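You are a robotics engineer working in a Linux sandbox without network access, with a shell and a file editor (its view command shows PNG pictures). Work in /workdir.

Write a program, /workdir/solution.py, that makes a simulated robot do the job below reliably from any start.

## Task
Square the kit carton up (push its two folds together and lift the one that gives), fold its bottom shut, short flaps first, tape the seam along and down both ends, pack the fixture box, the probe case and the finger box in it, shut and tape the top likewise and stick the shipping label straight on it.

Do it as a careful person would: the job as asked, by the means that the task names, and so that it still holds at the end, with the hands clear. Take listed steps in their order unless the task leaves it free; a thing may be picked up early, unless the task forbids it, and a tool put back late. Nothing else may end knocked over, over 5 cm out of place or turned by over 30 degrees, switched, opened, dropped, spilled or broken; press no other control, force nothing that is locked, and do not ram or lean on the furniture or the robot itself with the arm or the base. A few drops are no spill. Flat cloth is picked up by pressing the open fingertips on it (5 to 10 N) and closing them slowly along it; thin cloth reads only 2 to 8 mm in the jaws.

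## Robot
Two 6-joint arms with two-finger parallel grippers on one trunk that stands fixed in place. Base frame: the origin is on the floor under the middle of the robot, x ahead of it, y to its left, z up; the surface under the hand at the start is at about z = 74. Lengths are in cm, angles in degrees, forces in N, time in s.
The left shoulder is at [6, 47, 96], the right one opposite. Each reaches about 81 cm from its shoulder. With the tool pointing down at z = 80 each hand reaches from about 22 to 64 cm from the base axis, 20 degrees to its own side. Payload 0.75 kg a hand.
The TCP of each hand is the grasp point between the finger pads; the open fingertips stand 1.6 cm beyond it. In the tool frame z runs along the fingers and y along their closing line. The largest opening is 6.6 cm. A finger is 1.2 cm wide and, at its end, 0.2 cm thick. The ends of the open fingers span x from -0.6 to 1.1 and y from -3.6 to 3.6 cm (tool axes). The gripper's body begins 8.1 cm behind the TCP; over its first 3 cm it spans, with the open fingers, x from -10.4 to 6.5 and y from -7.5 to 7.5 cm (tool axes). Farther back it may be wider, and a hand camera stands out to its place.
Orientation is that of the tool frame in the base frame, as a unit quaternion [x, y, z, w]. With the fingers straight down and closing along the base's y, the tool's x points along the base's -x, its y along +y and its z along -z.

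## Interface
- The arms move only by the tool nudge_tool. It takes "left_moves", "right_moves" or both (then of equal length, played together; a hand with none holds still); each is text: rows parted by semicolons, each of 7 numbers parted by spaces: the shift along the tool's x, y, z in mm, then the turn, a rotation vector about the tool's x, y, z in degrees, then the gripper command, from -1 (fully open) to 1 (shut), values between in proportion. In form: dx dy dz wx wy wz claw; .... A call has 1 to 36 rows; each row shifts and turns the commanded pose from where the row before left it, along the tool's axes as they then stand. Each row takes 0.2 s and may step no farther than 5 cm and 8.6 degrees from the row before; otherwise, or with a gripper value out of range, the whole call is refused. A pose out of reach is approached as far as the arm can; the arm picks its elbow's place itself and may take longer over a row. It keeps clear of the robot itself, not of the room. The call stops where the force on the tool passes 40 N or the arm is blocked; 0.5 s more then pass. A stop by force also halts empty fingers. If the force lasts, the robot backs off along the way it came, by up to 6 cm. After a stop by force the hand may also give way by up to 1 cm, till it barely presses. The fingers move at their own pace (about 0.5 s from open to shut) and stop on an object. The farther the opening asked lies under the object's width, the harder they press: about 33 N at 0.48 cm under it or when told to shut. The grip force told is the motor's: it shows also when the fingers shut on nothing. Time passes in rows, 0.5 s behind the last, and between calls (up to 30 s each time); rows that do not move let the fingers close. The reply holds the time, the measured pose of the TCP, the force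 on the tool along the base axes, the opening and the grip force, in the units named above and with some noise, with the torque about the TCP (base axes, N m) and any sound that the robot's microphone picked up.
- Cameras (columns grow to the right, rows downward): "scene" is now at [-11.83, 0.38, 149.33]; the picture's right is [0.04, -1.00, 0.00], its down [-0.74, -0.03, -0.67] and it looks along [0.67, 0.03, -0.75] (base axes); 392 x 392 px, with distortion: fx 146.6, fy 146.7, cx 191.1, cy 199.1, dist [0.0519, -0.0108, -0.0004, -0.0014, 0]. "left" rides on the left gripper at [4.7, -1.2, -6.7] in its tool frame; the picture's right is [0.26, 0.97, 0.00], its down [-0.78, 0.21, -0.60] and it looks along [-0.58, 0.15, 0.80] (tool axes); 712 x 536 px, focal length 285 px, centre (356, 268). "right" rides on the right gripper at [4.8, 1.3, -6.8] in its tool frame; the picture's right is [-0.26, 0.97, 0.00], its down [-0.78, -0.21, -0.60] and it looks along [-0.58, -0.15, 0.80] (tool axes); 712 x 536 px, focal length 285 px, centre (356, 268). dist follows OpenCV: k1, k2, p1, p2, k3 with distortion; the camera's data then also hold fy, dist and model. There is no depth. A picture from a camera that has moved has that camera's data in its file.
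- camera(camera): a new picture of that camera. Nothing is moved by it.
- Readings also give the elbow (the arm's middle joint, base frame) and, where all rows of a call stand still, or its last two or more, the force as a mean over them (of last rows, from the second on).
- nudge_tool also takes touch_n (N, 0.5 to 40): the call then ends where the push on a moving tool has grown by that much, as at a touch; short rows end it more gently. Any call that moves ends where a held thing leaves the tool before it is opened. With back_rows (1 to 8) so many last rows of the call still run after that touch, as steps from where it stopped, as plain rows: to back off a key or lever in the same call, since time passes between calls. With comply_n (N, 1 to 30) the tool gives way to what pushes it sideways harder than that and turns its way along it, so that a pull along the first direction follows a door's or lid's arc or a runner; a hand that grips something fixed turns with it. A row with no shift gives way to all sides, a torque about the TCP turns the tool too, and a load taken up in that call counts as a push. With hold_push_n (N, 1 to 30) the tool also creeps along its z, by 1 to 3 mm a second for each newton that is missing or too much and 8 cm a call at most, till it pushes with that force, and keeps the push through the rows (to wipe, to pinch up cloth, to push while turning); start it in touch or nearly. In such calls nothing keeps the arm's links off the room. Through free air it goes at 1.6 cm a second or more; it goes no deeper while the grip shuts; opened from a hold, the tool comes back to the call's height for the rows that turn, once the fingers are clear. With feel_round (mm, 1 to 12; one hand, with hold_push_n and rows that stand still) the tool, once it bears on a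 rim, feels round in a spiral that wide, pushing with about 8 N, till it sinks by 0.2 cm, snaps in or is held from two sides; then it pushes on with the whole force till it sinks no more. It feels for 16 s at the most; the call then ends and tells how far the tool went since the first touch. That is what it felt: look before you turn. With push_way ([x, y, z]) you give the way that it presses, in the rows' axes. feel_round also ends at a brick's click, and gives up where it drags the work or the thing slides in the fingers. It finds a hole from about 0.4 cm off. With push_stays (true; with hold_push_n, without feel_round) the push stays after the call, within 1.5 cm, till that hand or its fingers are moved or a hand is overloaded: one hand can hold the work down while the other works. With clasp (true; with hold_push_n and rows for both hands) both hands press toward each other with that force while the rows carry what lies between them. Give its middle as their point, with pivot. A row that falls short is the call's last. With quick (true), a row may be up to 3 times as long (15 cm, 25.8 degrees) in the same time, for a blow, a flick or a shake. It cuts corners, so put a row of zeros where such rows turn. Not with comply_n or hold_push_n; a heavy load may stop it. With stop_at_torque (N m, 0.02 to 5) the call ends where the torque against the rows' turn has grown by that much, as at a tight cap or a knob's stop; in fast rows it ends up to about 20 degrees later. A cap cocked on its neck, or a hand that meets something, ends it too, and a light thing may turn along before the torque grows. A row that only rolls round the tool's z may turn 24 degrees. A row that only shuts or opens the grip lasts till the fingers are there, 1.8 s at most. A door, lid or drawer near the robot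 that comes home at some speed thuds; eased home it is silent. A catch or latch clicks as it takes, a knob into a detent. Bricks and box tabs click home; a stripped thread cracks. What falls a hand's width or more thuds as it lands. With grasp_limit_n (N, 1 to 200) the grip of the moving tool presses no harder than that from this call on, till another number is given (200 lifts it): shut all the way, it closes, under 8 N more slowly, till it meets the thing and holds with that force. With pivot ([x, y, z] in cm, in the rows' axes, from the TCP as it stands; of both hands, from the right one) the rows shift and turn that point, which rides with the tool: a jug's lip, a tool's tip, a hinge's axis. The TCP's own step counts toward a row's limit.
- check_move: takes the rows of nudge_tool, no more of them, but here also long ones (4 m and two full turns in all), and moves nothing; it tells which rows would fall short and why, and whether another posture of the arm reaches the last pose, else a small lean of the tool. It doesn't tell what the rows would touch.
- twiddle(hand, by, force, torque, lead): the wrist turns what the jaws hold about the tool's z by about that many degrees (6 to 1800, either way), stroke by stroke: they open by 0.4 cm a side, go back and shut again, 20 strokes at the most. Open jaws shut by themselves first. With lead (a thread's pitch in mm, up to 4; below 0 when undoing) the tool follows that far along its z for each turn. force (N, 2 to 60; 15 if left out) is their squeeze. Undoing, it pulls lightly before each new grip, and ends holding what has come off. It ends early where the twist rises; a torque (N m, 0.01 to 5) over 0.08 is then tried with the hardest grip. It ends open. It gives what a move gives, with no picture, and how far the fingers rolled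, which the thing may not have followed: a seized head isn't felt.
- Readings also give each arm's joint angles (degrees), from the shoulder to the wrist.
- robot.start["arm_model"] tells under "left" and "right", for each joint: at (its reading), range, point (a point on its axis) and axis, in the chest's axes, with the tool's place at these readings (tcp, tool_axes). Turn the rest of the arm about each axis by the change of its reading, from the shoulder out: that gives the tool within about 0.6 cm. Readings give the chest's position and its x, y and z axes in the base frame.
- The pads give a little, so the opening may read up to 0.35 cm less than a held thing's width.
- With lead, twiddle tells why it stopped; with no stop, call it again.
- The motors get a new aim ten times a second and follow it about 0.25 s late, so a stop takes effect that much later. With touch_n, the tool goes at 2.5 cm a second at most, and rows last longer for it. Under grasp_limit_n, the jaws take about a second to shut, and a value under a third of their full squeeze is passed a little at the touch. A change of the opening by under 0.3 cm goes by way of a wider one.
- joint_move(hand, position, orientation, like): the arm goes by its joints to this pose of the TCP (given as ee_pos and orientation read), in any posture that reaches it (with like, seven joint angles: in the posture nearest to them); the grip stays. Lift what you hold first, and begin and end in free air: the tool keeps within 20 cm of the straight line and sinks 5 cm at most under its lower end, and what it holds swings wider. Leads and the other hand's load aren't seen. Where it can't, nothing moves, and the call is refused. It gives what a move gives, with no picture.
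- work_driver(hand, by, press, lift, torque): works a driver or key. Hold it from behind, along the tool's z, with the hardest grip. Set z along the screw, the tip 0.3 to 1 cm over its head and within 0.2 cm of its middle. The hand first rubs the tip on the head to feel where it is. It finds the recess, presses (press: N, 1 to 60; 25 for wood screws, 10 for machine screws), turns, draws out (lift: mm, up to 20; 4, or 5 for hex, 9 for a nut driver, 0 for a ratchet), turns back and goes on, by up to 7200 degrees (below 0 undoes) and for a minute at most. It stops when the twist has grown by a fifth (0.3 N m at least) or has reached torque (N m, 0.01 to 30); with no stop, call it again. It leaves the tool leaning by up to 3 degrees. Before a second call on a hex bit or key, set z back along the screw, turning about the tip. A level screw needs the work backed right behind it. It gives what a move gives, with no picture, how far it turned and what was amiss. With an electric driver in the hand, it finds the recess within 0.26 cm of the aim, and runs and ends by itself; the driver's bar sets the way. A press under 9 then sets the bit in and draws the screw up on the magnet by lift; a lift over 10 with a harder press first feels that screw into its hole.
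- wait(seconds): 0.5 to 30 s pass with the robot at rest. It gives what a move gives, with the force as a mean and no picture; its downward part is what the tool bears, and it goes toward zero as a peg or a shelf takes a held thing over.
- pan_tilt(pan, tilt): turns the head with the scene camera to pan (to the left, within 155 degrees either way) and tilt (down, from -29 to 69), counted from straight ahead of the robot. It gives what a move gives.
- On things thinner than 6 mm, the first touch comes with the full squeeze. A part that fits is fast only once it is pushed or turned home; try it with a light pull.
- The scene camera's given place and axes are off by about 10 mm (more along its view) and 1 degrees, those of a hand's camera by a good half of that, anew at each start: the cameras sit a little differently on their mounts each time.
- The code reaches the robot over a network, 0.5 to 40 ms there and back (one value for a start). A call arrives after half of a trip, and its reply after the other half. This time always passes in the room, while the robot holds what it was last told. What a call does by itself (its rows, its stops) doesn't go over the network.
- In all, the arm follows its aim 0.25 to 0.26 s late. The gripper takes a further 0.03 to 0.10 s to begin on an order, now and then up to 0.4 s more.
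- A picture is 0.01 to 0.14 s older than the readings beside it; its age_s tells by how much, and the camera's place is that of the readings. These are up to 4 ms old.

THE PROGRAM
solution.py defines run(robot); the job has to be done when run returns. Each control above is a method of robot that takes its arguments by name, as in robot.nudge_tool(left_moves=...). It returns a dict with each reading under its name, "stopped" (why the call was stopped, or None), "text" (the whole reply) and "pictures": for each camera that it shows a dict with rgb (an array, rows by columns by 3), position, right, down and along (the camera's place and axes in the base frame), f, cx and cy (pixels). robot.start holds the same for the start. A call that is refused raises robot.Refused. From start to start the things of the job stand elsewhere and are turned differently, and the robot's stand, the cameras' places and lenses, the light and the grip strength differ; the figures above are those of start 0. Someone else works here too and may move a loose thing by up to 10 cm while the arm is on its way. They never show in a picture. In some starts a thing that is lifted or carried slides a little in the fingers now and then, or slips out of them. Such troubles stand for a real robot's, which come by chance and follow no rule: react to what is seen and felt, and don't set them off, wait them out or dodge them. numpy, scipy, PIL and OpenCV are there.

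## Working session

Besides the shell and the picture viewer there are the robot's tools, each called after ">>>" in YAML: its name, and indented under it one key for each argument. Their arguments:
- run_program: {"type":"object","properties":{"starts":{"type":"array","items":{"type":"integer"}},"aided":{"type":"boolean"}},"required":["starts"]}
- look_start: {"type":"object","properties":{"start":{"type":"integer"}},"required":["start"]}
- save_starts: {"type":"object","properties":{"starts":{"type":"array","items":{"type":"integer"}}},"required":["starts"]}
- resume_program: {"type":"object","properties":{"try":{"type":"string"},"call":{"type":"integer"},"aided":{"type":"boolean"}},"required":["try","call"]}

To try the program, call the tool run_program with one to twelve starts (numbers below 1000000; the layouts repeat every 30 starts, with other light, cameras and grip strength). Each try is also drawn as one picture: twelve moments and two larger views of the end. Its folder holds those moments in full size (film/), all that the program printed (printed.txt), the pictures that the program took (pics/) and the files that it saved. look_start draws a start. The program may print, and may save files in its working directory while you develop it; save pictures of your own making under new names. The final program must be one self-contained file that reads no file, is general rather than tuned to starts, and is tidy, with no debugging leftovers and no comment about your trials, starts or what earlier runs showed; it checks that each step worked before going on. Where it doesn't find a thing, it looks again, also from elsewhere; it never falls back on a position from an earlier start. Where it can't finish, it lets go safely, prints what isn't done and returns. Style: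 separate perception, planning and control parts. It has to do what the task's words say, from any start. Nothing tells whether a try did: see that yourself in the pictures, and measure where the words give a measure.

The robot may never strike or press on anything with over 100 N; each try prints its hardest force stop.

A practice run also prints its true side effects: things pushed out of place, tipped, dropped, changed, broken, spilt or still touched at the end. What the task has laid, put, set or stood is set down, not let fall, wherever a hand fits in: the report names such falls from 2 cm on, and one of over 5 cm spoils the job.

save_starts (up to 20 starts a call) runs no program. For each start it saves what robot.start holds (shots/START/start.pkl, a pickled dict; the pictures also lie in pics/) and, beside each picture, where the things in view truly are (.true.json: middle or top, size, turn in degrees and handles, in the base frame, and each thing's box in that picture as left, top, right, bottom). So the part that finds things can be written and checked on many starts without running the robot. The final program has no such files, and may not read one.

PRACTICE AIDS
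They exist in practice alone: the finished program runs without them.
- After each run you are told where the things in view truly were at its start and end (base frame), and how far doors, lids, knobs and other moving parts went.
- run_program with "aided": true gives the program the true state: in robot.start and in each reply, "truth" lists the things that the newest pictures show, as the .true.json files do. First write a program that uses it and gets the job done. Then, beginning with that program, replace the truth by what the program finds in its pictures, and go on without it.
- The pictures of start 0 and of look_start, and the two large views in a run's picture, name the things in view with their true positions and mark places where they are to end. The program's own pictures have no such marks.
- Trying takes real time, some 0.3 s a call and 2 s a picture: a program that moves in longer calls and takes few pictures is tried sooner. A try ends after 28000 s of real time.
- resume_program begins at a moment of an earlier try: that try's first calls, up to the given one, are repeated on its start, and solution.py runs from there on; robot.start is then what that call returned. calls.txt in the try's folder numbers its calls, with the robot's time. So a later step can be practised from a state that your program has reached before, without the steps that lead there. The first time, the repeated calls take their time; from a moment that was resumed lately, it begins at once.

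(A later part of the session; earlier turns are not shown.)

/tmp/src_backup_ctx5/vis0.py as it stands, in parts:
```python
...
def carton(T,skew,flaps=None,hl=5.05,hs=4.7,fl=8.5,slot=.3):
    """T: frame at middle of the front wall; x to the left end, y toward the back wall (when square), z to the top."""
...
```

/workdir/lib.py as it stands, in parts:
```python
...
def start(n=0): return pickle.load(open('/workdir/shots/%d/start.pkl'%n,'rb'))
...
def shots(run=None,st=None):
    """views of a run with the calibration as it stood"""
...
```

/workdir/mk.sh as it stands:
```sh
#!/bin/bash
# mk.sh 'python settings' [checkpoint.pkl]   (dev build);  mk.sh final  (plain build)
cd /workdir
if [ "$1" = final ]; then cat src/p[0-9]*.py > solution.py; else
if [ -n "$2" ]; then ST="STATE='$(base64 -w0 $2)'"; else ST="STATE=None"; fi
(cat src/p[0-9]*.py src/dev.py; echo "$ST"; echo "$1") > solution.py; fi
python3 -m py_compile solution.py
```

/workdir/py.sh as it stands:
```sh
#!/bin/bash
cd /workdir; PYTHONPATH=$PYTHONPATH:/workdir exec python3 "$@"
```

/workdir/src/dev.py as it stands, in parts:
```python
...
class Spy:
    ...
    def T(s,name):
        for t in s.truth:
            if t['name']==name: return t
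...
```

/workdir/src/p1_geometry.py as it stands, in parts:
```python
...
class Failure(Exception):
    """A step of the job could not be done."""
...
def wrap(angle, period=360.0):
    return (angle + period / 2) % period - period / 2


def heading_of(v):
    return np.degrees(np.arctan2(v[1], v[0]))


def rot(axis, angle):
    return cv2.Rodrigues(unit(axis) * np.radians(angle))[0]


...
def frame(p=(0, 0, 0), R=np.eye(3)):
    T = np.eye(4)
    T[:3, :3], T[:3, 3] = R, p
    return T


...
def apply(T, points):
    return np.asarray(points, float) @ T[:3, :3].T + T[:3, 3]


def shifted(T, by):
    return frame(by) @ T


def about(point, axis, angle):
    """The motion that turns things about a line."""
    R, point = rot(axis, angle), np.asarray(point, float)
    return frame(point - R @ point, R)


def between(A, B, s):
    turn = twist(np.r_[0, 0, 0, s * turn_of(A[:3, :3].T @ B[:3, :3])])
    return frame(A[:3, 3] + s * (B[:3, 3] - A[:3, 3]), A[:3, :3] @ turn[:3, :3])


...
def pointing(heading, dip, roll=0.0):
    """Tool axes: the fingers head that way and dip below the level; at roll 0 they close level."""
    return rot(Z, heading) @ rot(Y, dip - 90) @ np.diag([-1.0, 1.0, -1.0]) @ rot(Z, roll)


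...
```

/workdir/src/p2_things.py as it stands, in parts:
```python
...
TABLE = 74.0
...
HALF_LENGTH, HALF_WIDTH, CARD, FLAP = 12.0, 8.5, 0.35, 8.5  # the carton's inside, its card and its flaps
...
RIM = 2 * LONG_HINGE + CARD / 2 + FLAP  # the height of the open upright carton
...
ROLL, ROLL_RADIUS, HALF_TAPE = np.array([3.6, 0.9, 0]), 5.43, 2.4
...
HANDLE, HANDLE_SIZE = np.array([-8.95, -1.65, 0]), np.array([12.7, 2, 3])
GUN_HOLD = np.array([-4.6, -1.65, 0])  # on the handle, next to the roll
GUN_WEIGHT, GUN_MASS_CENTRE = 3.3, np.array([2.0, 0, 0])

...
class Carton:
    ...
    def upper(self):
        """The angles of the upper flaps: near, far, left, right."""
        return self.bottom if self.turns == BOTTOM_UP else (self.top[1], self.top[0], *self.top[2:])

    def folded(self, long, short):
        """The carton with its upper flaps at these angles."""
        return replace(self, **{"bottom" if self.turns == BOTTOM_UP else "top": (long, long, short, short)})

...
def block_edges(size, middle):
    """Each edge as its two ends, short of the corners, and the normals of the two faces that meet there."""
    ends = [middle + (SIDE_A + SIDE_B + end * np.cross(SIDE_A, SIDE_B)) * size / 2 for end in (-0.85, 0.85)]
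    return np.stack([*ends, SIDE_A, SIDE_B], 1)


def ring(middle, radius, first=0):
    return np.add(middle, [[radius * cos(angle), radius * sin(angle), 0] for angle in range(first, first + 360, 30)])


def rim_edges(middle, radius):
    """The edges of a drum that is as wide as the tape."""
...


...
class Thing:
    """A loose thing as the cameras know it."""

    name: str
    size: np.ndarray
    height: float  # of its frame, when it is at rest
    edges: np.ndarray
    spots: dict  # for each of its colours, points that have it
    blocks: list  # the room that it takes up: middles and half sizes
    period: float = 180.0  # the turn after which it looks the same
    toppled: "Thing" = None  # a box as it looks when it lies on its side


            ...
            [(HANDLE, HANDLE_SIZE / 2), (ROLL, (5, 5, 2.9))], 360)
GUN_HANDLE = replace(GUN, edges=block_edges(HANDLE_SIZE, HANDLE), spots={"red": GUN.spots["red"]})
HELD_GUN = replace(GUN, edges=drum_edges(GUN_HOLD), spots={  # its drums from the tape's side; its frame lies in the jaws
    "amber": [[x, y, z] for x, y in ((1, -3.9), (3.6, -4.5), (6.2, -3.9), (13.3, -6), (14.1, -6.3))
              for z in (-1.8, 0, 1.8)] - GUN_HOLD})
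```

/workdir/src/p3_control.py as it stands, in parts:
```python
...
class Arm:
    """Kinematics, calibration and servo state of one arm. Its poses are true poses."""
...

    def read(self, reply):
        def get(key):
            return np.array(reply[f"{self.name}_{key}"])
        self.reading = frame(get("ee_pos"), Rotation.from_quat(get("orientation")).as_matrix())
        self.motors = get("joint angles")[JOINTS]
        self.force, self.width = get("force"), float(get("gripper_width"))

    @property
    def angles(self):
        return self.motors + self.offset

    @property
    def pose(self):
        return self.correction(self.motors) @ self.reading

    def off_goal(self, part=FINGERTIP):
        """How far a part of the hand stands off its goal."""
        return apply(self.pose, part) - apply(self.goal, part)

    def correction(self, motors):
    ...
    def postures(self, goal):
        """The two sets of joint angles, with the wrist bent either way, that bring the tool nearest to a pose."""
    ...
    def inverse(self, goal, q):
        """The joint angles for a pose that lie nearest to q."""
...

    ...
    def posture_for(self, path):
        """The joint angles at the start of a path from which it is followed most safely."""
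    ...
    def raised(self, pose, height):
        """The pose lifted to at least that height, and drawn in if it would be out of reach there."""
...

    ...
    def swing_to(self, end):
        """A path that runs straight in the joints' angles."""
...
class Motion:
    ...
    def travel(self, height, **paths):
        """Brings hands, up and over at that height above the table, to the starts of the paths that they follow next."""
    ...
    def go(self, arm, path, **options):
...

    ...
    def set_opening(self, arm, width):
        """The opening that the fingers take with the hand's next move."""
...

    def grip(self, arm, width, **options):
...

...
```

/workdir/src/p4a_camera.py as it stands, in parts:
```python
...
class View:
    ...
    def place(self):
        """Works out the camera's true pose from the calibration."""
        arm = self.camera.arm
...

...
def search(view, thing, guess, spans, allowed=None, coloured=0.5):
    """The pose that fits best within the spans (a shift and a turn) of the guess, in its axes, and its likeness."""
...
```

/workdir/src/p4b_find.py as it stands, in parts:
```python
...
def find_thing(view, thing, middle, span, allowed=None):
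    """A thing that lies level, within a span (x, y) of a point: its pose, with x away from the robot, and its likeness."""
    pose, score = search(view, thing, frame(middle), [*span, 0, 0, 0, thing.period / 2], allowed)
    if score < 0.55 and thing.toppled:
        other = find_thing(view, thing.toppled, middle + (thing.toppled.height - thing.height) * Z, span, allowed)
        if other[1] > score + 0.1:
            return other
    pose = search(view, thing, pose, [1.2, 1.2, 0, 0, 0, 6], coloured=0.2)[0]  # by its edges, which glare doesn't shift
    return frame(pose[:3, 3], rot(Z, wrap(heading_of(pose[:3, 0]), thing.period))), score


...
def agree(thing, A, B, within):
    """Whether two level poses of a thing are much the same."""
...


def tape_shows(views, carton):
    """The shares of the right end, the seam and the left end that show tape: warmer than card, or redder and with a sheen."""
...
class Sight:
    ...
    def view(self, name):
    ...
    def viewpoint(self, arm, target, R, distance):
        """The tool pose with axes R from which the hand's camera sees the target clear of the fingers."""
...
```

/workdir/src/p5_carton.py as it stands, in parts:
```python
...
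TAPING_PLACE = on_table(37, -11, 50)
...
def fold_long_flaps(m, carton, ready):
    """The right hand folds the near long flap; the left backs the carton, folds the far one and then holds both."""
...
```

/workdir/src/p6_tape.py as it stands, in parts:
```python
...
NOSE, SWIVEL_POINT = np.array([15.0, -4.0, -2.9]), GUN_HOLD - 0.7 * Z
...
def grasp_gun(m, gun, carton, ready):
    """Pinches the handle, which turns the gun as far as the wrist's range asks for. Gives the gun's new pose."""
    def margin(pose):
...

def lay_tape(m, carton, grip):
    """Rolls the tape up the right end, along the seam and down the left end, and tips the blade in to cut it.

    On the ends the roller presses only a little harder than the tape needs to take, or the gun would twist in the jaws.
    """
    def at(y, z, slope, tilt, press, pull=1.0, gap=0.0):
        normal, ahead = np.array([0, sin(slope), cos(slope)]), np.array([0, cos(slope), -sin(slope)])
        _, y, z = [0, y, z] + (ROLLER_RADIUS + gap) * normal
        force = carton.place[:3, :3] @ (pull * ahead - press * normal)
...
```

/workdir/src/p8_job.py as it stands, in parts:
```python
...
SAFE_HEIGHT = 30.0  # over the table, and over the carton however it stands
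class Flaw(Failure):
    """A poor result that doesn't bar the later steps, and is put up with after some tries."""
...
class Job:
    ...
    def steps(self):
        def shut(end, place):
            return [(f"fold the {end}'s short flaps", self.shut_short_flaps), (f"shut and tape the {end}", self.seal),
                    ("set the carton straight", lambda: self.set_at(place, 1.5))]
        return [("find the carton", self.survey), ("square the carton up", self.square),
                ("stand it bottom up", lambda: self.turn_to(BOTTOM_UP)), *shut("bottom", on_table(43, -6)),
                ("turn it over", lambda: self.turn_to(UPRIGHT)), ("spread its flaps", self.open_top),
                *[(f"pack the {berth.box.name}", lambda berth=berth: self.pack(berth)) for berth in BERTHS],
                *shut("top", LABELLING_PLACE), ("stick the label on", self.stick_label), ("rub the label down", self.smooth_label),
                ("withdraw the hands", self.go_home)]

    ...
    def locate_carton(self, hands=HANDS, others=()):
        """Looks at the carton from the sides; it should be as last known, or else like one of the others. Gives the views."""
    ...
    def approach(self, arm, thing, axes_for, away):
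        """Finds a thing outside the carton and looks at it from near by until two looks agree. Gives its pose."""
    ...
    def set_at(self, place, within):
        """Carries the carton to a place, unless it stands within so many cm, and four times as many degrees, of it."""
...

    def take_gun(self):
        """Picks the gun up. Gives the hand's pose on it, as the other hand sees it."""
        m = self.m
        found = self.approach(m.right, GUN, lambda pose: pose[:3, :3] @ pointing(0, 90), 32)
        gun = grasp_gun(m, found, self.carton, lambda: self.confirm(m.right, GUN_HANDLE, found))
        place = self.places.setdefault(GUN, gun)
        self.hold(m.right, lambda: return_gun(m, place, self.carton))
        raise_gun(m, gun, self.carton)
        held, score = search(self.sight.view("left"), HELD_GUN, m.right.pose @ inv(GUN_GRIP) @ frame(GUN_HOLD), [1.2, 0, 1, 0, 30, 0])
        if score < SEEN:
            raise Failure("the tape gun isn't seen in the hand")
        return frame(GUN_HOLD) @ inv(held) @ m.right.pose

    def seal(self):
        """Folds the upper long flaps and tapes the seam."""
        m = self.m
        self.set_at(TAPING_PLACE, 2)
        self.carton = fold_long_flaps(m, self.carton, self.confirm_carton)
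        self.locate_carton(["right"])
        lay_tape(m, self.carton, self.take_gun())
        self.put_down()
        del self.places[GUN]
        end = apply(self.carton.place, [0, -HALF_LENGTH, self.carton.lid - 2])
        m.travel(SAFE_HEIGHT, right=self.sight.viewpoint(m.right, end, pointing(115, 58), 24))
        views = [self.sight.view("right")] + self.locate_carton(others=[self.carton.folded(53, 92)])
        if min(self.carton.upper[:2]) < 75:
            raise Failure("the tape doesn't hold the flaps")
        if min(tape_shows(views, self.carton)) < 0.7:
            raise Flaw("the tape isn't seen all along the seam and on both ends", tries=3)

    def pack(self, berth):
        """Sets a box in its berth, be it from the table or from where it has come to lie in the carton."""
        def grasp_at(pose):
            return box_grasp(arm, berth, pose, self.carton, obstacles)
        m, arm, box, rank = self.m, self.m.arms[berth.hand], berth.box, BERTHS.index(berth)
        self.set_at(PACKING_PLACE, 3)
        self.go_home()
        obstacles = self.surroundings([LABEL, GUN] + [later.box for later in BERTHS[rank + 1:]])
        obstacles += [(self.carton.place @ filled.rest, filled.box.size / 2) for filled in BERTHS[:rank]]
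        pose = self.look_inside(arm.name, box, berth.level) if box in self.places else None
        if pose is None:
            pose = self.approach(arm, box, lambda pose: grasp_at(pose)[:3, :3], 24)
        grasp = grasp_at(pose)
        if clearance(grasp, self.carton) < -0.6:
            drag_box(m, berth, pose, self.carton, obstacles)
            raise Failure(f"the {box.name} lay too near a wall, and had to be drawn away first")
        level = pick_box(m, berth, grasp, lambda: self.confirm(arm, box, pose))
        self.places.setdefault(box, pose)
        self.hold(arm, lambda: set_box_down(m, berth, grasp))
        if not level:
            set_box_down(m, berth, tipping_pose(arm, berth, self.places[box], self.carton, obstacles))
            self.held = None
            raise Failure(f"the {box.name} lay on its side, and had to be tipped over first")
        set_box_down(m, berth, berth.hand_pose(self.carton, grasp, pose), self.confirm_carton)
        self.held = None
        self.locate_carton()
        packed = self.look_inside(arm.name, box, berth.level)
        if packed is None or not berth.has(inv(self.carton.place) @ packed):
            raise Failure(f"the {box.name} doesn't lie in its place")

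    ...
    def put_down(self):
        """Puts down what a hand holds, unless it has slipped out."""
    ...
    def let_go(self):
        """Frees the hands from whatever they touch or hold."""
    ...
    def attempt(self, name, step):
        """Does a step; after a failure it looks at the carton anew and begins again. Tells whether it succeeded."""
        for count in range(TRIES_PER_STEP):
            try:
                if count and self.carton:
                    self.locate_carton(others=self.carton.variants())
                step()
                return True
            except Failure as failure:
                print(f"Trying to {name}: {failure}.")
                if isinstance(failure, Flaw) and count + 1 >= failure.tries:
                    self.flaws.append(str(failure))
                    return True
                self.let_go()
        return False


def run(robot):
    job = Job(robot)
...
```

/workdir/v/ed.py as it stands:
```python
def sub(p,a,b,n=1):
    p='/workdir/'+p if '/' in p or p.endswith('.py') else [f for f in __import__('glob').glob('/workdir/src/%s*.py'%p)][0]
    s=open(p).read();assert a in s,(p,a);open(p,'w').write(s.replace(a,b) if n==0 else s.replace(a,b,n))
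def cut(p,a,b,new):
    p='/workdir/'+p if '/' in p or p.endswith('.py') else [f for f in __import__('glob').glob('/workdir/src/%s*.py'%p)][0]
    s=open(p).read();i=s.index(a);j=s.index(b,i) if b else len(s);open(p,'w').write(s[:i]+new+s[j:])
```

View /workdir/v/a.png

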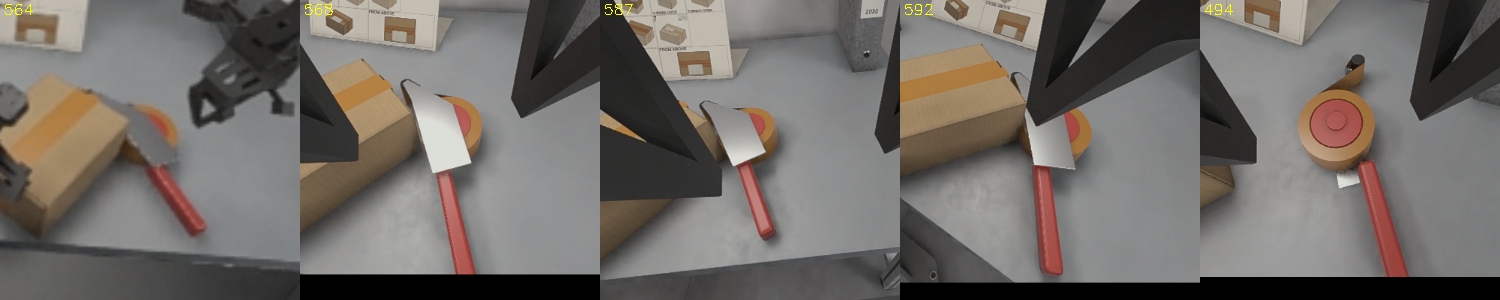

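```bash
cd /workdir; cat > e.py <<'E'
from ed import *
sub('p2','''    toppled: "Thing" = None  # a box as it looks when it lies on its side
''','''    toppled: "Thing" = None  # as it looks when it has fallen on another side
    roll: float = 0.0  # of its frame about its x, when it is at rest
''')
sub('p2','''GUN_HANDLE = replace(GUN, edges=block_edges(HANDLE_SIZE, HANDLE), spots={"red": GUN.spots["red"]})
''','''GUN_HANDLE = replace(GUN, edges=block_edges(HANDLE_SIZE, HANDLE), spots={"red": GUN.spots["red"]})
GUN = replace(GUN, toppled=replace(  # turned over, its side plate hides all but an arc of the roll
    GUN, roll=180, edges=np.concatenate([GUN_HANDLE.edges, rim_edges(ROLL, ROLL_RADIUS)[[1, 2, 3, 4, 5, 13, 14, 15, 16, 17]]]),
    spots={**GUN_HANDLE.spots, "amber": ring(ROLL - 1.7 * Z, 4.7)[1:6]}))
''')
sub('p4b','''    pose, score = search(view, thing, frame(middle), [*span, 0, 0, 0, thing.period / 2], allowed)
''','''    pose, score = search(view, thing, frame(middle, rot(X, thing.roll)), [*span, 0, 0, 0, thing.period / 2], allowed)
''')
sub('p4b','''rot(Z, wrap(heading_of(pose[:3, 0]), thing.period))), score''','''rot(Z, wrap(heading_of(pose[:3, 0]), thing.period)) @ rot(X, thing.roll)), score''')
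sub('p6','''def lay_tape(m, carton, grip):''','''def restore_gun(m, gun, place):
    """Lifts a fallen gun by its handle's end so that it dangles, turns it, and lays it down at a place, nose first."""
    def hands(flip):
        lying = frame(apply(gun, HANDLE_END), gun[:3, :3] @ rot(Y, 180 * (gun[2, 2] < 0)) @ pointing(0, 90, flip))
        return lying, [frame(apply(place @ frame(-short * X) @ about(NOSE, Y, tilt), HANDLE_END),
                             place[:3, :3] @ pointing(0, 90 - tilt / 3, flip))
                       for tilt, short in ((86, 14), (75, 14), (60, 14), (45, 14), (32, 14), (12, 0), (0, 0))]
    arm, height = m.right, TABLE + 33
    lying, laying = max(map(hands, (0, 180)), key=lambda way: min(arm.margin(arm.postures(pose)[0]) for pose in [way[0], *way[1]]))
    m.set_opening(arm, 5)
    m.travel(RIM + 6, right=[shifted(lying, 4 * Z), lying])
    m.go(arm, lying, step=0.7)
    m.grip(arm, 0, grasp_limit_n=12)
    if not 1.5 < arm.width < 2.8:
        raise Failure("the tape gun's handle isn't in the jaws")
    m.go(arm, arm.raised(lying, height), step=1.2)
    m.go(arm, arm.swing_to(arm.postures(arm.raised(laying[0], height))[0]), step=1, turn=4, rest=5)
    m.go(arm, laying, step=0.8, turn=3)
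    m.grip(arm, 5, grasp_limit_n=200)
    m.go(arm, shifted(arm.goal, 8 * Z), step=1.5)


def lay_tape(m, carton, grip):''')
sub('p2','''GUN_HOLD = np.array([-4.6, -1.65, 0])  # on the handle, next to the roll
''','''GUN_HOLD, HANDLE_END = np.array([-4.6, -1.65, 0]), np.array([-12.5, -1.65, 0])  # where the handle is pinched
''')
cut('p8','''    def take_gun(self):''','''        gun = grasp_gun(''','''    def find_gun(self):
        """The gun's pose. One that has fallen elsewhere, or on its other side, is first laid back."""
        for _ in range(3):
            gun = self.approach(self.m.right, GUN, lambda pose: pointing(heading_of(pose[:3, 0]), 90), 32)
            if gun[2, 2] > 0 and agree(GUN, gun, self.places.get(GUN, gun), 3.5):
                return gun
            if GUN in self.places:
                restore_gun(self.m, gun, self.places[GUN])
        raise Failure("the tape gun doesn't lie as it should")

    def take_gun(self):
        """Picks the gun up. Gives the hand's pose on it, as the other hand sees it."""
        m = self.m
        found = self.find_gun()
''')
cut('p8','''    def seal(self):''','''    def pack(self, berth):''','''    def is_taped(self):
        """Whether the upper flaps stay shut, and tape shows along their seam and down both ends."""
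        end = apply(self.carton.place, [0, -HALF_LENGTH, self.carton.lid - 2])
        self.m.travel(SAFE_HEIGHT, right=self.sight.viewpoint(self.m.right, end, pointing(115, 58), 24))
        views = [self.sight.view("right")] + self.locate_carton(others=[self.carton.folded(53, 92)])
        return self.carton.shut and min(tape_shows(views, self.carton)) > 0.7

    def seal(self):
        """Folds the upper long flaps and tapes the seam."""
        self.set_at(TAPING_PLACE, 2)
        if self.carton.shut and self.is_taped():
            return
        self.carton = fold_long_flaps(self.m, self.carton, self.confirm_carton)
        self.locate_carton(["right"])
        lay_tape(self.m, self.carton, self.take_gun())
        self.put_down()
        del self.places[GUN]
        if not self.is_taped():
            text = "the tape isn't seen all along the seam and on both ends"
            raise Flaw(text, tries=4) if self.carton.shut else Failure(text)

    def tidy_gun(self):
        """Lays the gun back, if it has slipped out on its way there."""
        try:
            if GUN in self.places:
                self.find_gun()
        except Failure as failure:
            raise Flaw(str(failure), tries=2) from failure

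''')
sub('p8','''                    ("set the carton straight", lambda: self.set_at(place, 1.5))]''','''                    ("set the carton straight", lambda: self.set_at(place, 1.5))]''')
sub('p8','''                ("withdraw the hands", self.go_home)]''','''                ("put the tape gun back", self.tidy_gun), ("withdraw the hands", self.go_home)]''')
sub('p8','''                if isinstance(failure, Flaw) and count + 1 >= failure.tries:
                    self.flaws.append(str(failure))
                    return True
                self.let_go()
''','''                self.let_go()
                if isinstance(failure, Flaw) and count + 1 >= failure.tries:
                    self.flaws.append(str(failure))
                    return True
''')
sub('p2','''    def folded(self, long, short):''','''    @property
    def shut(self):
        return min(self.upper[:2]) > 75

    def folded(self, long, short):''')
E
PYTHONPATH=v python3 e.py; cat > t1.py <<'E'
from lib import *
V=shots('runs/082_start2');by={v.n:v for v in V};ims=[]
for n in (564,568,587,592,494,489):
    v=by[n];t=v.T['red tape gun']
    r=[find_thing(v,th,[43,-26,76.9],(21,30),v.carton.spares) for th in (GUN,GUN.toppled)]
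    print(n,t['centre'],t['yaw'],[(p[:3,3].round(1),round(heading_of(p[:3,0])),round(p[2,2]),round(float(s),2)) for p,s in r])
for run,ns in (('runs/082_start6',(128,133,137)),('runs/082_start8',(135,))):
  by={v.n:v for v in shots(run)}
  for n in ns:
    v=by[n];r=[find_thing(v,th,[43,-26,76.9],(21,30),v.carton.spares) for th in (GUN,GUN.toppled)]
    print(n,[(p[:3,3].round(1),round(heading_of(p[:3,0])),round(p[2,2]),round(float(s),2)) for p,s in r])
E
./py.sh t1.py; sed -n 1,94p src/p1_geometry.py | grep -A6 "def pointing"
```

```text
564 [40.8, -30.8, 76.7] 24.0 [(array([ 43.4, -24. ,  76.9]), 30, 1, 0.31), (array([ 40.1, -30.8,  76.9]), 22, -1, 0.39)]
568 [40.8, -30.8, 76.7] 24.0 [(array([ 40.3, -30.8,  76.9]), 24, -1, 0.58), (array([ 40.3, -30.8,  76.9]), 24, -1, 0.58)]
587 [40.8, -30.8, 76.7] 23.0 [(array([ 40.2, -30.9,  76.9]), 24, -1, 0.72), (array([ 40.2, -30.9,  76.9]), 24, -1, 0.72)]
592 [40.8, -30.8, 76.7] 23.0 [(array([ 40.6, -30.8,  76.9]), 22, -1, 0.64), (array([ 40.6, -30.8,  76.9]), 22, -1, 0.64)]
494 [51.0, -38.5, 76.9] 32.0 [(array([ 50.8, -38.4,  76.9]), 32, 1, 0.67), (array([ 50.5, -36.6,  76.9]), 61, -1, 0.47)]
489 [51.0, -38.5, 76.9] 32.0 [(array([ 50.5, -38.3,  76.9]), 33, 1, 0.76), (array([ 46.2, -38.5,  76.9]), 127, -1, 0.56)]
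128 [(array([ 54.5, -41.4,  76.9]), 62, -1, 0.5), (array([ 54.5, -41.4,  76.9]), 62, -1, 0.5)]
133 [(array([ 60.2, -47. ,  76.9]), 15, 1, 0.36), (array([ 56.3, -41.3,  76.9]), 73, -1, 0.26)]
137 [(array([ 60.2, -46.9,  76.9]), 16, 1, 0.65), (array([ 59.9, -46.2,  76.9]), 34, -1, 0.55)]
135 [(array([ 53.7, -41.4,  76.9]), 4, 1, 0.46), (array([ 55.2, -42.1,  76.9]), 172, -1, 0.42)]
def pointing(heading, dip, roll=0.0):
    """Tool axes: the fingers head that way and dip below the level; at roll 0 they close level."""
    return rot(Z, heading) @ rot(Y, dip - 90) @ np.diag([-1.0, 1.0, -1.0]) @ rot(Z, roll)


FINGERTIP = np.array([0.0, 0.0, 1.6])
```

```bash
cd /workdir; cat > t1.py <<'E'
from lib import *
class M:
    def __init__(s,n): s.right=Arm('right',start(n));s.worst=99;s.o=[]
    def set_opening(s,*a):pass
    def grip(s,a,w,**k): a.width=2.1
    def travel(s,h,right): a=s.right;a.goal=right[0];a.goal_angles=a.posture_for(right)
    def go(s,a,path,**k):
        w=99
        for P in (path if isinstance(path,list) else [path]):
            A=a.goal
            for t in np.linspace(0,1,8): a.goal_angles=a.inverse(between(A,P,t),a.goal_angles);w=min(w,a.margin(a.goal_angles))
            a.goal=P
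        s.o.append(round(w))
for place in (frame([50.8,-38.3,76.9],rot(Z,33)),frame([60.2,-46.6,76.9],rot(Z,16)),frame([49.4,-39,76.9],rot(Z,-5)),frame([60,-38.5,76.9],rot(Z,-10))):
    for h,r in ((24,180),(0,180),(-30,180),(60,180),(120,0),(-100,180),(170,0),(60,0)):
        m=M(2);restore_gun(m,frame([42,-31,76.9],rot(Z,h)@rot(X,r)),place);print(m.o,end=' ')
    print()
E
./py.sh t1.py; ./mk.sh 'TRIES=7'
```

```text
[27, 27, 27, 27, 27] [30, 30, 32, 36, 36] [36, 34, 34, 36, 36] [29, 29, 35, 36, 36] [35, 28, 28, 36, 36] [28, 21, 21, 36, 36] [24, 19, 19, 27, 27] [32, 32, 35, 36, 36] 
[27, 27, 16, 16, 17] [30, 30, 32, 37, 37] [36, 34, 34, 37, 37] [29, 29, 35, 37, 37] [35, 28, 28, 37, 37] [28, 21, 21, 37, 37] [23, 19, 19, 37, 37] [32, 32, 35, 37, 37] 
[27, 27, 14, 14, 14] [30, 30, 32, 32, 32] [36, 34, 34, 32, 32] [29, 29, 35, 32, 32] [35, 28, 28, 32, 32] [28, 21, 21, 32, 32] [23, 19, 19, 32, 32] [32, 32, 35, 32, 32] 
[27, 27, 16, 16, 17] [30, 30, 32, 37, 37] [36, 34, 34, 37, 37] [29, 29, 35, 37, 37] [35, 28, 28, 37, 37] [28, 21, 21, 37, 37] [23, 19, 19, 37, 37] [32, 32, 35, 37, 37] 
```

>>> run_program:
  starts: [2,6,9,13,15,16,17,18,19,20,21,23]
  aided: true

```text
start 2: the program ran to its end; ended at 1132 s after 633 calls; force stops 0; side effects: none; picture: runs/087_start2/film.png
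truly, at the start (base frame, cm): kit carton middle [44.2, 4.8, 74.2], turned -90.0 degrees; fixture box middle [34.3, 25.4, 76.2], turned -97.0 degrees; kit carton inside top [39.8, 4.8, 82.8], turned -90.0 degrees; probe case middle [43.4, 35.6, 75.4], turned -76.0 degrees; finger box middle [30.8, -30.6, 75.7], turned -71.0 degrees; shipping label middle [55.4, 30.3, 81.5], turned -106.0 degrees; kit carton back bottom flap middle [34.8, -12.2, 75.2], turned to 0.0 degrees (shut 90.0, open 0.0); kit carton front bottom flap middle [34.9, 4.8, 74.2], turned to 0.0 degrees (shut 90.0, open 0.0); kit carton left bottom flap middle [35.3, 8.3, 74.9], turned to 0.0 degrees (shut 90.0, open 0.0); kit carton back wall middle [44.1, -12.2, 75.2], turned to 178.0 degrees (shut 90.0, open 0.0); kit carton left wall middle [44.3, 8.3, 74.9], turned to 2.0 degrees (shut 90.0, open 0.0); kit carton back top flap middle [53.5, -12.3, 75.2], turned to 0.0 degrees (shut 90.0, open 0.0); kit carton front top flap middle [53.6, 4.7, 74.2], turned to 0.0 degrees (shut 90.0, open 0.0); kit carton left top flap middle [53.2, 8.2, 74.9], turned to 0.0 degrees (shut 90.0, open 0.0); label feeder middle [57.9, 29.5, 77.7], turned -106.0 degrees; red tape gun middle [50.8, -38.3, 76.9], turned 33.0 degrees
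truly, at the end (base frame, cm): kit carton middle [49.8, -4.2, 79.2], turned -78.0 degrees; shipping label middle [37.4, -7.4, 84.5], turned -167.0 degrees; kit carton right top flap middle [42.9, -14.1, 83.9], turned to 90.8 degrees (shut 90.0, open 0.0); kit carton right wall middle [44.0, -18.3, 79.2], turned to 87.7 degrees (shut 90.0, open 0.0); kit carton back top flap middle [37.2, -7.7, 84.3], turned to 90.1 degrees (shut 90.0, open 0.0); kit carton back wall middle [33.0, -8.6, 79.2], turned to 92.3 degrees (shut 90.0, open 0.0); kit carton front top flap middle [45.6, -5.1, 84.3], turned to 90.3 degrees (shut 90.0, open 0.0); kit carton left wall middle [38.7, 5.5, 79.2], turned to 87.7 degrees (shut 90.0, open 0.0); red tape gun middle [51.1, -39.0, 76.9], turned 31.0 degrees; kit carton left top flap middle [39.8, 1.3, 83.8], turned to 91.0 degrees (shut 90.0, open 0.0); label feeder middle [57.9, 29.5, 77.7], turned -106.0 degrees
truly, parts that move: kit carton back bottom flap turns from 90 (shut) to 0 (open) degrees: 0 at the start, -5.3 to 90.4 on the way, 90 at the end; kit carton front bottom flap turns from 90 (shut) to 0 (open) degrees: 0 at the start, -1.4 to 90.4 on the way, 90 at the end; kit carton left bottom flap turns from 90 (shut) to 0 (open) degrees: 0 at the start, 0 to 172 on the way, 89.8 at the end; kit carton back wall turns from 90 (shut) to 0 (open) degrees: 178 at the start, 88.4 to 178 on the way, 92.3 at the end; kit carton left wall turns from 90 (shut) to 0 (open) degrees: 2 at the start, 2 to 91.6 on the way, 87.7 at the end; kit carton back top flap turns from 90 (shut) to 0 (open) degrees: 0 at the start, -37.4 to 90.3 on the way, 90.1 at the end; kit carton front top flap turns from 90 (shut) to 0 (open) degrees: 0 at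 the start, -35.9 to 90.3 on the way, 90.3 at the end; kit carton left top flap turns from 90 (shut) to 0 (open) degrees: 0 at the start, 0 to 172 on the way, 91 at the end
The carton is packed, taped and labelled.

start 6: the program ran to its end; ended at 1155 s after 597 calls; force stops 0; side effects: none; picture: runs/087_start6/film.png
truly, at the start (base frame, cm): kit carton middle [48.0, -1.5, 74.2], turned -90.0 degrees; fixture box middle [36.8, 32.4, 76.2], turned 82.0 degrees; kit carton inside top [43.5, -1.5, 82.8], turned -90.0 degrees; probe case middle [48.6, 26.2, 75.4], turned -110.0 degrees; finger box middle [35.6, -42.4, 75.7], turned -61.0 degrees; shipping label middle [59.6, 26.5, 81.5], turned -79.0 degrees; kit carton left bottom flap middle [39.0, 2.0, 74.9], turned to 0.0 degrees (shut 90.0, open 0.0); kit carton left wall middle [48.0, 2.0, 74.9], turned to 2.0 degrees (shut 90.0, open 0.0); kit carton front bottom flap middle [38.6, -1.5, 74.2], turned to 0.0 degrees (shut 90.0, open 0.0); label feeder middle [62.2, 27.0, 77.7], turned -79.0 degrees; kit carton left top flap middle [57.0, 2.0, 74.9], turned to 0.0 degrees (shut 90.0, open 0.0); kit carton back bottom flap middle [38.6, -18.5, 75.2], turned to 0.0 degrees (shut 90.0, open 0.0); kit carton front top flap middle [57.4, -1.5, 74.2], turned to 0.0 degrees (shut 90.0, open 0.0); kit carton back wall middle [48.0, -18.5, 75.2], turned to 178.0 degrees (shut 90.0, open 0.0)
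truly, at the end (base frame, cm): kit carton middle [49.0, -3.6, 79.2], turned -77.0 degrees; shipping label middle [36.5, -7.4, 84.5], turned -168.0 degrees; kit carton right top flap middle [42.3, -13.7, 83.9], turned to 90.8 degrees (shut 90.0, open 0.0); kit carton right wall middle [43.5, -17.8, 79.2], turned to 87.7 degrees (shut 90.0, open 0.0); kit carton back top flap middle [36.5, -7.3, 84.3], turned to 90.0 degrees (shut 90.0, open 0.0); kit carton back wall middle [32.3, -8.3, 79.2], turned to 92.3 degrees (shut 90.0, open 0.0); kit carton left wall middle [37.8, 5.9, 79.2], turned to 87.7 degrees (shut 90.0, open 0.0); kit carton front top flap middle [44.8, -4.6, 84.3], turned to 90.3 degrees (shut 90.0, open 0.0); kit carton left top flap middle [39.0, 1.7, 83.9], turned to 90.7 degrees (shut 90.0, open 0.0); label feeder middle [62.2, 27.0, 77.7], turned -79.0 degrees; red tape gun middle [60.2, -47.0, 76.9], turned 16.0 degrees
truly, parts that move: kit carton left bottom flap turns from 90 (shut) to 0 (open) degrees: 0 at the start, 0 to 172 on the way, 89.8 at the end; kit carton left wall turns from 90 (shut) to 0 (open) degrees: 2 at the start, 2 to 92.1 on the way, 87.7 at the end; kit carton front bottom flap turns from 90 (shut) to 0 (open) degrees: 0 at the start, -1.4 to 90.4 on the way, 90.1 at the end; kit carton left top flap turns from 90 (shut) to 0 (open) degrees: 0 at the start, 0 to 172 on the way, 90.7 at the end; kit carton back bottom flap turns from 90 (shut) to 0 (open) degrees: 0 at the start, -4.5 to 90.3 on the way, 90 at the end; kit carton front top flap turns from 90 (shut) to 0 (open) degrees: 0 at the start, -36.7 to 90.3 on the way, 90.3 at the end; kit carton back wall turns from 90 (shut) to 0 (open) degrees: 178 at the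 start, 87.9 to 178 on the way, 92.3 at the end; kit carton back top flap turns from 90 (shut) to 0 (open) degrees: 0 at the start, -35 to 90.3 on the way, 90 at the end
The carton is packed, taped and labelled.

start 9: the program ran to its end; ended at 1142 s after 610 calls; force stops 0; side effects: none; picture: runs/087_start9/film.png
truly, at the start (base frame, cm): kit carton middle [43.0, 8.5, 74.2], turned -90.0 degrees; fixture box middle [34.2, 31.4, 76.2], turned 97.0 degrees; kit carton inside top [38.5, 8.5, 82.8], turned -90.0 degrees; probe case middle [46.7, 25.4, 75.4], turned -162.0 degrees; finger box middle [32.1, -30.0, 75.7], turned -98.0 degrees; shipping label middle [55.8, 38.9, 81.5], turned -90.0 degrees; kit carton back bottom flap middle [33.6, -8.5, 75.2], turned to 0.0 degrees (shut 90.0, open 0.0); kit carton back wall middle [43.0, -8.5, 75.2], turned to 178.0 degrees (shut 90.0, open 0.0); kit carton front bottom flap middle [33.6, 8.5, 74.2], turned to 0.0 degrees (shut 90.0, open 0.0); kit carton left bottom flap middle [34.0, 12.0, 74.9], turned to 0.0 degrees (shut 90.0, open 0.0); label feeder middle [58.4, 38.9, 77.7], turned -90.0 degrees; kit carton left wall middle [43.0, 12.0, 74.9], turned to 2.0 degrees (shut 90.0, open 0.0); kit carton back top flap middle [52.4, -8.5, 75.2], turned to 0.0 degrees (shut 90.0, open 0.0); kit carton front top flap middle [52.4, 8.5, 74.2], turned to 0.0 degrees (shut 90.0, open 0.0); kit carton left top flap middle [52.0, 12.0, 74.9], turned to 0.0 degrees (shut 90.0, open 0.0)
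truly, at the end (base frame, cm): kit carton middle [49.4, -3.9, 79.2], turned -77.0 degrees; shipping label middle [37.0, -7.1, 84.5], turned -167.0 degrees; kit carton right top flap middle [42.6, -13.9, 83.8], turned to 90.9 degrees (shut 90.0, open 0.0); kit carton right wall middle [43.7, -18.1, 79.2], turned to 87.7 degrees (shut 90.0, open 0.0); kit carton back top flap middle [36.8, -7.5, 84.3], turned to 90.1 degrees (shut 90.0, open 0.0); kit carton back wall middle [32.6, -8.4, 79.2], turned to 92.3 degrees (shut 90.0, open 0.0); kit carton front top flap middle [45.2, -4.9, 84.3], turned to 90.3 degrees (shut 90.0, open 0.0); kit carton left wall middle [38.3, 5.7, 79.2], turned to 87.7 degrees (shut 90.0, open 0.0); kit carton left top flap middle [39.4, 1.5, 83.8], turned to 90.9 degrees (shut 90.0, open 0.0); red tape gun middle [52.2, -37.3, 76.9], turned 17.0 degrees; label feeder middle [58.4, 38.9, 77.7], turned -90.0 degrees
truly, parts that move: kit carton back bottom flap turns from 90 (shut) to 0 (open) degrees: 0 at the start, -4.6 to 90.3 on the way, 90 at the end; kit carton back wall turns from 90 (shut) to 0 (open) degrees: 178 at the start, 87.9 to 178 on the way, 92.3 at the end; kit carton front bottom flap turns from 90 (shut) to 0 (open) degrees: 0 at the start, -1.4 to 90.4 on the way, 90 at the end; kit carton left bottom flap turns from 90 (shut) to 0 (open) degrees: 0 at the start, 0 to 172 on the way, 89.7 at the end; kit carton left wall turns from 90 (shut) to 0 (open) degrees: 2 at the start, 2 to 92.1 on the way, 87.7 at the end; kit carton back top flap turns from 90 (shut) to 0 (open) degrees: 0 at the start, -36.5 to 90.3 on the way, 90.1 at the end; kit carton front top flap turns from 90 (shut) to 0 (open) degrees: 0 at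 the start, -37 to 90.3 on the way, 90.3 at the end; kit carton left top flap turns from 90 (shut) to 0 (open) degrees: 0 at the start, 0 to 172 on the way, 90.9 at the end
The carton is packed, taped and labelled.

start 13: the program ran to its end; ended at 1418 s after 800 calls; force stops 0; side effects: none; picture: runs/087_start13/film.png
truly, at the start (base frame, cm): kit carton middle [46.0, 7.2, 74.2], turned -90.0 degrees; fixture box middle [35.4, 31.1, 76.2], turned 90.0 degrees; kit carton inside top [41.5, 7.2, 82.8], turned -90.0 degrees; probe case middle [47.1, 32.7, 75.4], turned 7.0 degrees; finger box middle [46.9, -32.1, 75.7], turned -67.0 degrees; shipping label middle [61.0, 27.1, 81.5], turned -114.0 degrees; kit carton back bottom flap middle [36.7, -9.8, 75.2], turned to 0.0 degrees (shut 90.0, open 0.0); kit carton back wall middle [46.1, -9.8, 75.2], turned to 178.0 degrees (shut 90.0, open 0.0); kit carton left bottom flap middle [37.0, 10.7, 74.9], turned to 0.0 degrees (shut 90.0, open 0.0); kit carton front bottom flap middle [36.6, 7.2, 74.2], turned to 0.0 degrees (shut 90.0, open 0.0); kit carton left wall middle [45.9, 10.7, 74.9], turned to 2.0 degrees (shut 90.0, open 0.0); kit carton back top flap middle [55.4, -9.7, 75.2], turned to 0.0 degrees (shut 90.0, open 0.0); kit carton front top flap middle [55.3, 7.3, 74.2], turned to 0.0 degrees (shut 90.0, open 0.0); kit carton left top flap middle [54.9, 10.8, 74.9], turned to 0.0 degrees (shut 90.0, open 0.0); label feeder middle [63.4, 26.0, 77.7], turned -114.0 degrees; leaflet middle [76.7, -5.6, 87.3], turned -93.0 degrees
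truly, at the end (base frame, cm): kit carton middle [49.9, -3.4, 79.2], turned -76.0 degrees; shipping label middle [37.6, -6.6, 84.5], turned -167.0 degrees; kit carton right top flap middle [43.3, -13.4, 83.8], turned to 90.9 degrees (shut 90.0, open 0.0); kit carton right wall middle [44.4, -17.6, 79.2], turned to 87.7 degrees (shut 90.0, open 0.0); kit carton back top flap middle [37.4, -7.1, 84.3], turned to 90.0 degrees (shut 90.0, open 0.0); kit carton back wall middle [33.2, -8.1, 79.2], turned to 92.3 degrees (shut 90.0, open 0.0); kit carton front top flap middle [45.7, -4.4, 84.3], turned to 90.3 degrees (shut 90.0, open 0.0); kit carton left wall middle [38.7, 6.1, 79.2], turned to 87.7 degrees (shut 90.0, open 0.0); kit carton left top flap middle [39.9, 2.0, 83.8], turned to 91.0 degrees (shut 90.0, open 0.0); red tape gun middle [51.1, -44.9, 76.9], turned 35.0 degrees; label feeder middle [63.4, 26.0, 77.7], turned -114.0 degrees
truly, parts that move: kit carton back bottom flap turns from 90 (shut) to 0 (open) degrees: 0 at the start, -5.2 to 90.4 on the way, 90 at the end; kit carton back wall turns from 90 (shut) to 0 (open) degrees: 178 at the start, 88.8 to 178 on the way, 92.3 at the end; kit carton left bottom flap turns from 90 (shut) to 0 (open) degrees: 0 at the start, 0 to 172 on the way, 89.8 at the end; kit carton front bottom flap turns from 90 (shut) to 0 (open) degrees: 0 at the start, -1.4 to 90.4 on the way, 90.1 at the end; kit carton left wall turns from 90 (shut) to 0 (open) degrees: 2 at the start, 2 to 91.2 on the way, 87.7 at the end; kit carton back top flap turns from 90 (shut) to 0 (open) degrees: 0 at the start, -36.5 to 90.3 on the way, 90 at the end; kit carton front top flap turns from 90 (shut) to 0 (open) degrees: 0 at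 the start, -37 to 90.3 on the way, 90.3 at the end; kit carton left top flap turns from 90 (shut) to 0 (open) degrees: 0 at the start, 0 to 172 on the way, 91 at the end
solution.py:1833: RuntimeWarning: invalid value encountered in arccos
  log('  #%d see'%SPY[0].n,th.name,'hand' if v.camera.arm else 'scene','%.2f'%r[1],r[0][:3,3].round(1),'%.0f t%.0f'%(heading_of(r[0][:3,0]),np.degrees(np.arccos(min(1,r[0][2,2])))),'|',t and (t['centre'],t['yaw'],t['tilt']))
Trying to shut and tape the top: the tape isn't seen all along the seam and on both ends.
The carton is packed, taped and labelled.

start 15: the program ran to its end; ended at 1157 s after 655 calls; force stops 0; side effects: none; picture: runs/087_start15/film.png
truly, at the start (base frame, cm): kit carton middle [48.0, 8.5, 74.2], turned -90.0 degrees; fixture box middle [39.0, 32.4, 76.2], turned -56.0 degrees; kit carton inside top [43.5, 8.5, 82.8], turned -90.0 degrees; probe case middle [48.8, 29.0, 75.4], turned -89.0 degrees; finger box middle [35.4, -32.6, 75.7], turned -97.0 degrees; shipping label middle [65.9, 26.0, 81.5], turned -62.0 degrees; kit carton back bottom flap middle [38.6, -8.5, 75.2], turned to 0.0 degrees (shut 90.0, open 0.0); kit carton back wall middle [48.0, -8.5, 75.2], turned to 178.0 degrees (shut 90.0, open 0.0); kit carton front bottom flap middle [38.6, 8.5, 74.2], turned to 0.0 degrees (shut 90.0, open 0.0); kit carton left bottom flap middle [39.0, 12.0, 74.9], turned to 0.0 degrees (shut 90.0, open 0.0); kit carton left wall middle [48.0, 12.0, 74.9], turned to 2.0 degrees (shut 90.0, open 0.0); kit carton back top flap middle [57.4, -8.5, 75.2], turned to 0.0 degrees (shut 90.0, open 0.0); kit carton left top flap middle [57.0, 12.0, 74.9], turned to 0.0 degrees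 (shut 90.0, open 0.0); label feeder middle [68.2, 27.2, 77.7], turned -62.0 degrees; kit carton front top flap middle [57.4, 8.5, 74.2], turned to 0.0 degrees (shut 90.0, open 0.0); leaflet middle [75.5, -4.4, 87.3], turned -87.0 degrees
truly, at the end (base frame, cm): kit carton middle [49.8, -3.7, 79.2], turned -77.0 degrees; shipping label middle [37.4, -7.1, 84.5], turned -168.0 degrees; kit carton right top flap middle [43.1, -13.7, 83.9], turned to 90.6 degrees (shut 90.0, open 0.0); kit carton right wall middle [44.2, -17.8, 79.2], turned to 87.7 degrees (shut 90.0, open 0.0); kit carton back top flap middle [37.3, -7.3, 84.3], turned to 90.0 degrees (shut 90.0, open 0.0); kit carton back wall middle [33.1, -8.2, 79.2], turned to 92.3 degrees (shut 90.0, open 0.0); kit carton front top flap middle [45.6, -4.7, 84.3], turned to 90.3 degrees (shut 90.0, open 0.0); kit carton left wall middle [38.7, 5.9, 79.2], turned to 87.7 degrees (shut 90.0, open 0.0); kit carton left top flap middle [39.8, 1.7, 83.8], turned to 90.9 degrees (shut 90.0, open 0.0); red tape gun middle [56.7, -36.2, 76.9], turned -5.0 degrees
truly, parts that move: kit carton back bottom flap turns from 90 (shut) to 0 (open) degrees: 0 at the start, -4.7 to 90.3 on the way, 90 at the end; kit carton back wall turns from 90 (shut) to 0 (open) degrees: 178 at the start, 87.9 to 178 on the way, 92.3 at the end; kit carton front bottom flap turns from 90 (shut) to 0 (open) degrees: 0 at the start, -1.4 to 90.4 on the way, 90.1 at the end; kit carton left bottom flap turns from 90 (shut) to 0 (open) degrees: 0 at the start, 0 to 172 on the way, 89.8 at the end; kit carton left wall turns from 90 (shut) to 0 (open) degrees: 2 at the start, 2 to 92.1 on the way, 87.7 at the end; kit carton back top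 flap turns from 90 (shut) to 0 (open) degrees: 0 at the start, -35.5 to 90.3 on the way, 90 at the end; kit carton left top flap turns from 90 (shut) to 0 (open) degrees: 0 at the start, 0 to 172 on the way, 90.9 at the end; kit carton front top flap turns from 90 (shut) to 0 (open) degrees: 0 at the start, -37.4 to 90.3 on the way, 90.3 at the end
The carton is packed, taped and labelled.

start 16: the program ran to its end; ended at 551 s after 316 calls; force stops 0; side effects: none; picture: runs/087_start16/film.png
truly, at the start (base frame, cm): kit carton middle [43.0, 3.5, 74.2], turned -90.0 degrees; fixture box middle [35.7, 40.0, 76.2], turned 173.0 degrees; kit carton inside top [38.5, 3.5, 82.8], turned -90.0 degrees; probe case middle [41.2, 27.2, 75.4], turned -47.0 degrees; finger box middle [30.0, -31.8, 75.7], turned -86.0 degrees; shipping label middle [58.1, 26.8, 81.5], turned -61.0 degrees; kit carton back bottom flap middle [33.6, -13.5, 75.2], turned to 0.0 degrees (shut 90.0, open 0.0); kit carton front bottom flap middle [33.6, 3.5, 74.2], turned to 0.0 degrees (shut 90.0, open 0.0); kit carton left bottom flap middle [34.0, 7.0, 74.9], turned to 0.0 degrees (shut 90.0, open 0.0); kit carton back wall middle [43.0, -13.5, 75.2], turned to 178.0 degrees (shut 90.0, open 0.0); kit carton left wall middle [43.0, 7.0, 74.9], turned to 2.0 degrees (shut 90.0, open 0.0); label feeder middle [60.4, 28.1, 77.7], turned -61.0 degrees; kit carton left top flap middle [52.0, 7.0, 74.9], turned to 0.0 degrees (shut 90.0, open 0.0); kit carton back top flap middle [52.4, -13.5, 75.2], turned to 0.0 degrees (shut 90.0, open 0.0); kit carton front top flap middle [52.4, 3.5, 74.2], turned to 0.0 degrees (shut 90.0, open 0.0)
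truly, at the end (base frame, cm): kit carton middle [47.5, -2.6, 74.2], turned -76.0 degrees; fixture box middle [35.7, 40.0, 76.2], turned 173.0 degrees; probe case middle [41.2, 27.2, 75.4], turned -47.0 degrees; finger box middle [30.0, -31.8, 75.7], turned -86.0 degrees; shipping label middle [58.1, 26.8, 81.5], turned -61.0 degrees; kit carton back bottom flap middle [39.7, -9.6, 91.4], turned to -7.7 degrees (shut 90.0, open 0.0); kit carton back wall middle [48.7, -7.3, 90.8], turned to 106.5 degrees (shut 90.0, open 0.0); kit carton left bottom flap middle [36.4, 4.6, 82.6], turned to 0.0 degrees (shut 90.0, open 0.0); kit carton right bottom flap middle [42.5, -16.8, 83.1], turned to 31.1 degrees (shut 90.0, open 0.0); kit carton left wall middle [45.1, 6.8, 82.6], turned to 73.5 degrees (shut 90.0, open 0.0); kit carton back top flap middle [57.8, -4.9, 90.8], turned to 0.0 degrees (shut 90.0, open 0.0); kit carton right wall middle [51.2, -16.7, 82.5], turned to 73.5 degrees (shut 90.0, open 0.0); kit carton left top flap middle [53.8, 9.1, 82.6], turned to 0.4 degrees (shut 90.0, open 0.0); kit carton right top flap middle [59.8, -14.4, 82.5], turned to 1.1 degrees (shut 90.0, open 0.0); kit carton front bottom flap middle [38.4, -5.0, 74.2], turned to 0.6 degrees (shut 90.0, open 0.0)
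truly, parts that move: kit carton back bottom flap turns from 90 (shut) to 0 (open) degrees: 0 at the start, -7.9 to 0 on the way, -7.7 at the end; kit carton front bottom flap turns from 90 (shut) to 0 (open) degrees: 0 at the start, 0 to 0.7 on the way, 0.6 at the end; kit carton left bottom flap turns from 90 (shut) to 0 (open) degrees: 0 at the start, 0 to 0 on the way, 0 at the end; kit carton back wall turns from 90 (shut) to 0 (open) degrees: 178 at the start, 90.9 to 178 on the way, 106.5 at the end; kit carton left wall turns from 90 (shut) to 0 (open) degrees: 2 at the start, 2 to 89.1 on the way, 73.5 at the end; kit carton left top flap turns from 90 (shut) to 0 (open) degrees: 0 at the start, 0 to 1.1 on the way, 0.4 at the end; kit carton back top flap turns from 90 (shut) to 0 (open) degrees: 0 at the start, 0 to 0 on the way, 0 at the end; kit carton front top flap turns from 90 (shut) to 0 (open) degrees: 0 at the start, 0 to 1.3 on the way, 1.3 at the end
Trying to stand it bottom up: the carton hasn't turned.
Trying to stand it bottom up: the carton hasn't turned.
Trying to stand it bottom up: the carton hasn't turned.
Trying to stand it bottom up: the carton hasn't turned.
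Trying to stand it bottom up: the carton hasn't turned.
Trying to stand it bottom up: the carton hasn't turned.

start 17: the program ran to its end; ended at 1121 s after 635 calls; force stops 0; side effects: none; picture: runs/087_start17/film.png
truly, at the start (base frame, cm): kit carton middle [49.8, 2.8, 74.2], turned -96.0 degrees; fixture box middle [42.4, 39.2, 76.2], turned -72.0 degrees; kit carton inside top [45.4, 3.3, 82.8], turned -96.0 degrees; probe case middle [45.9, 25.9, 75.4], turned -51.0 degrees; finger box middle [40.3, -34.5, 75.7], turned -52.0 degrees; shipping label middle [63.6, 25.5, 81.5], turned -113.0 degrees; kit carton back bottom flap middle [38.6, -13.1, 75.2], turned to 0.0 degrees (shut 90.0, open 0.0); label feeder middle [66.0, 24.5, 77.7], turned -113.0 degrees; kit carton front bottom flap middle [40.5, 3.8, 74.2], turned to 0.0 degrees (shut 90.0, open 0.0); kit carton left bottom flap middle [41.3, 7.3, 74.9], turned to 0.0 degrees (shut 90.0, open 0.0); kit carton back wall middle [47.9, -14.1, 75.2], turned to 178.0 degrees (shut 90.0, open 0.0); kit carton left wall middle [50.2, 6.3, 74.9], turned to 2.0 degrees (shut 90.0, open 0.0); kit carton left top flap middle [59.2, 5.3, 74.9], turned to 0.0 degrees (shut 90.0, open 0.0); kit carton back top flap middle [57.3, -15.2, 75.2], turned to 0.0 degrees (shut 90.0, open 0.0)
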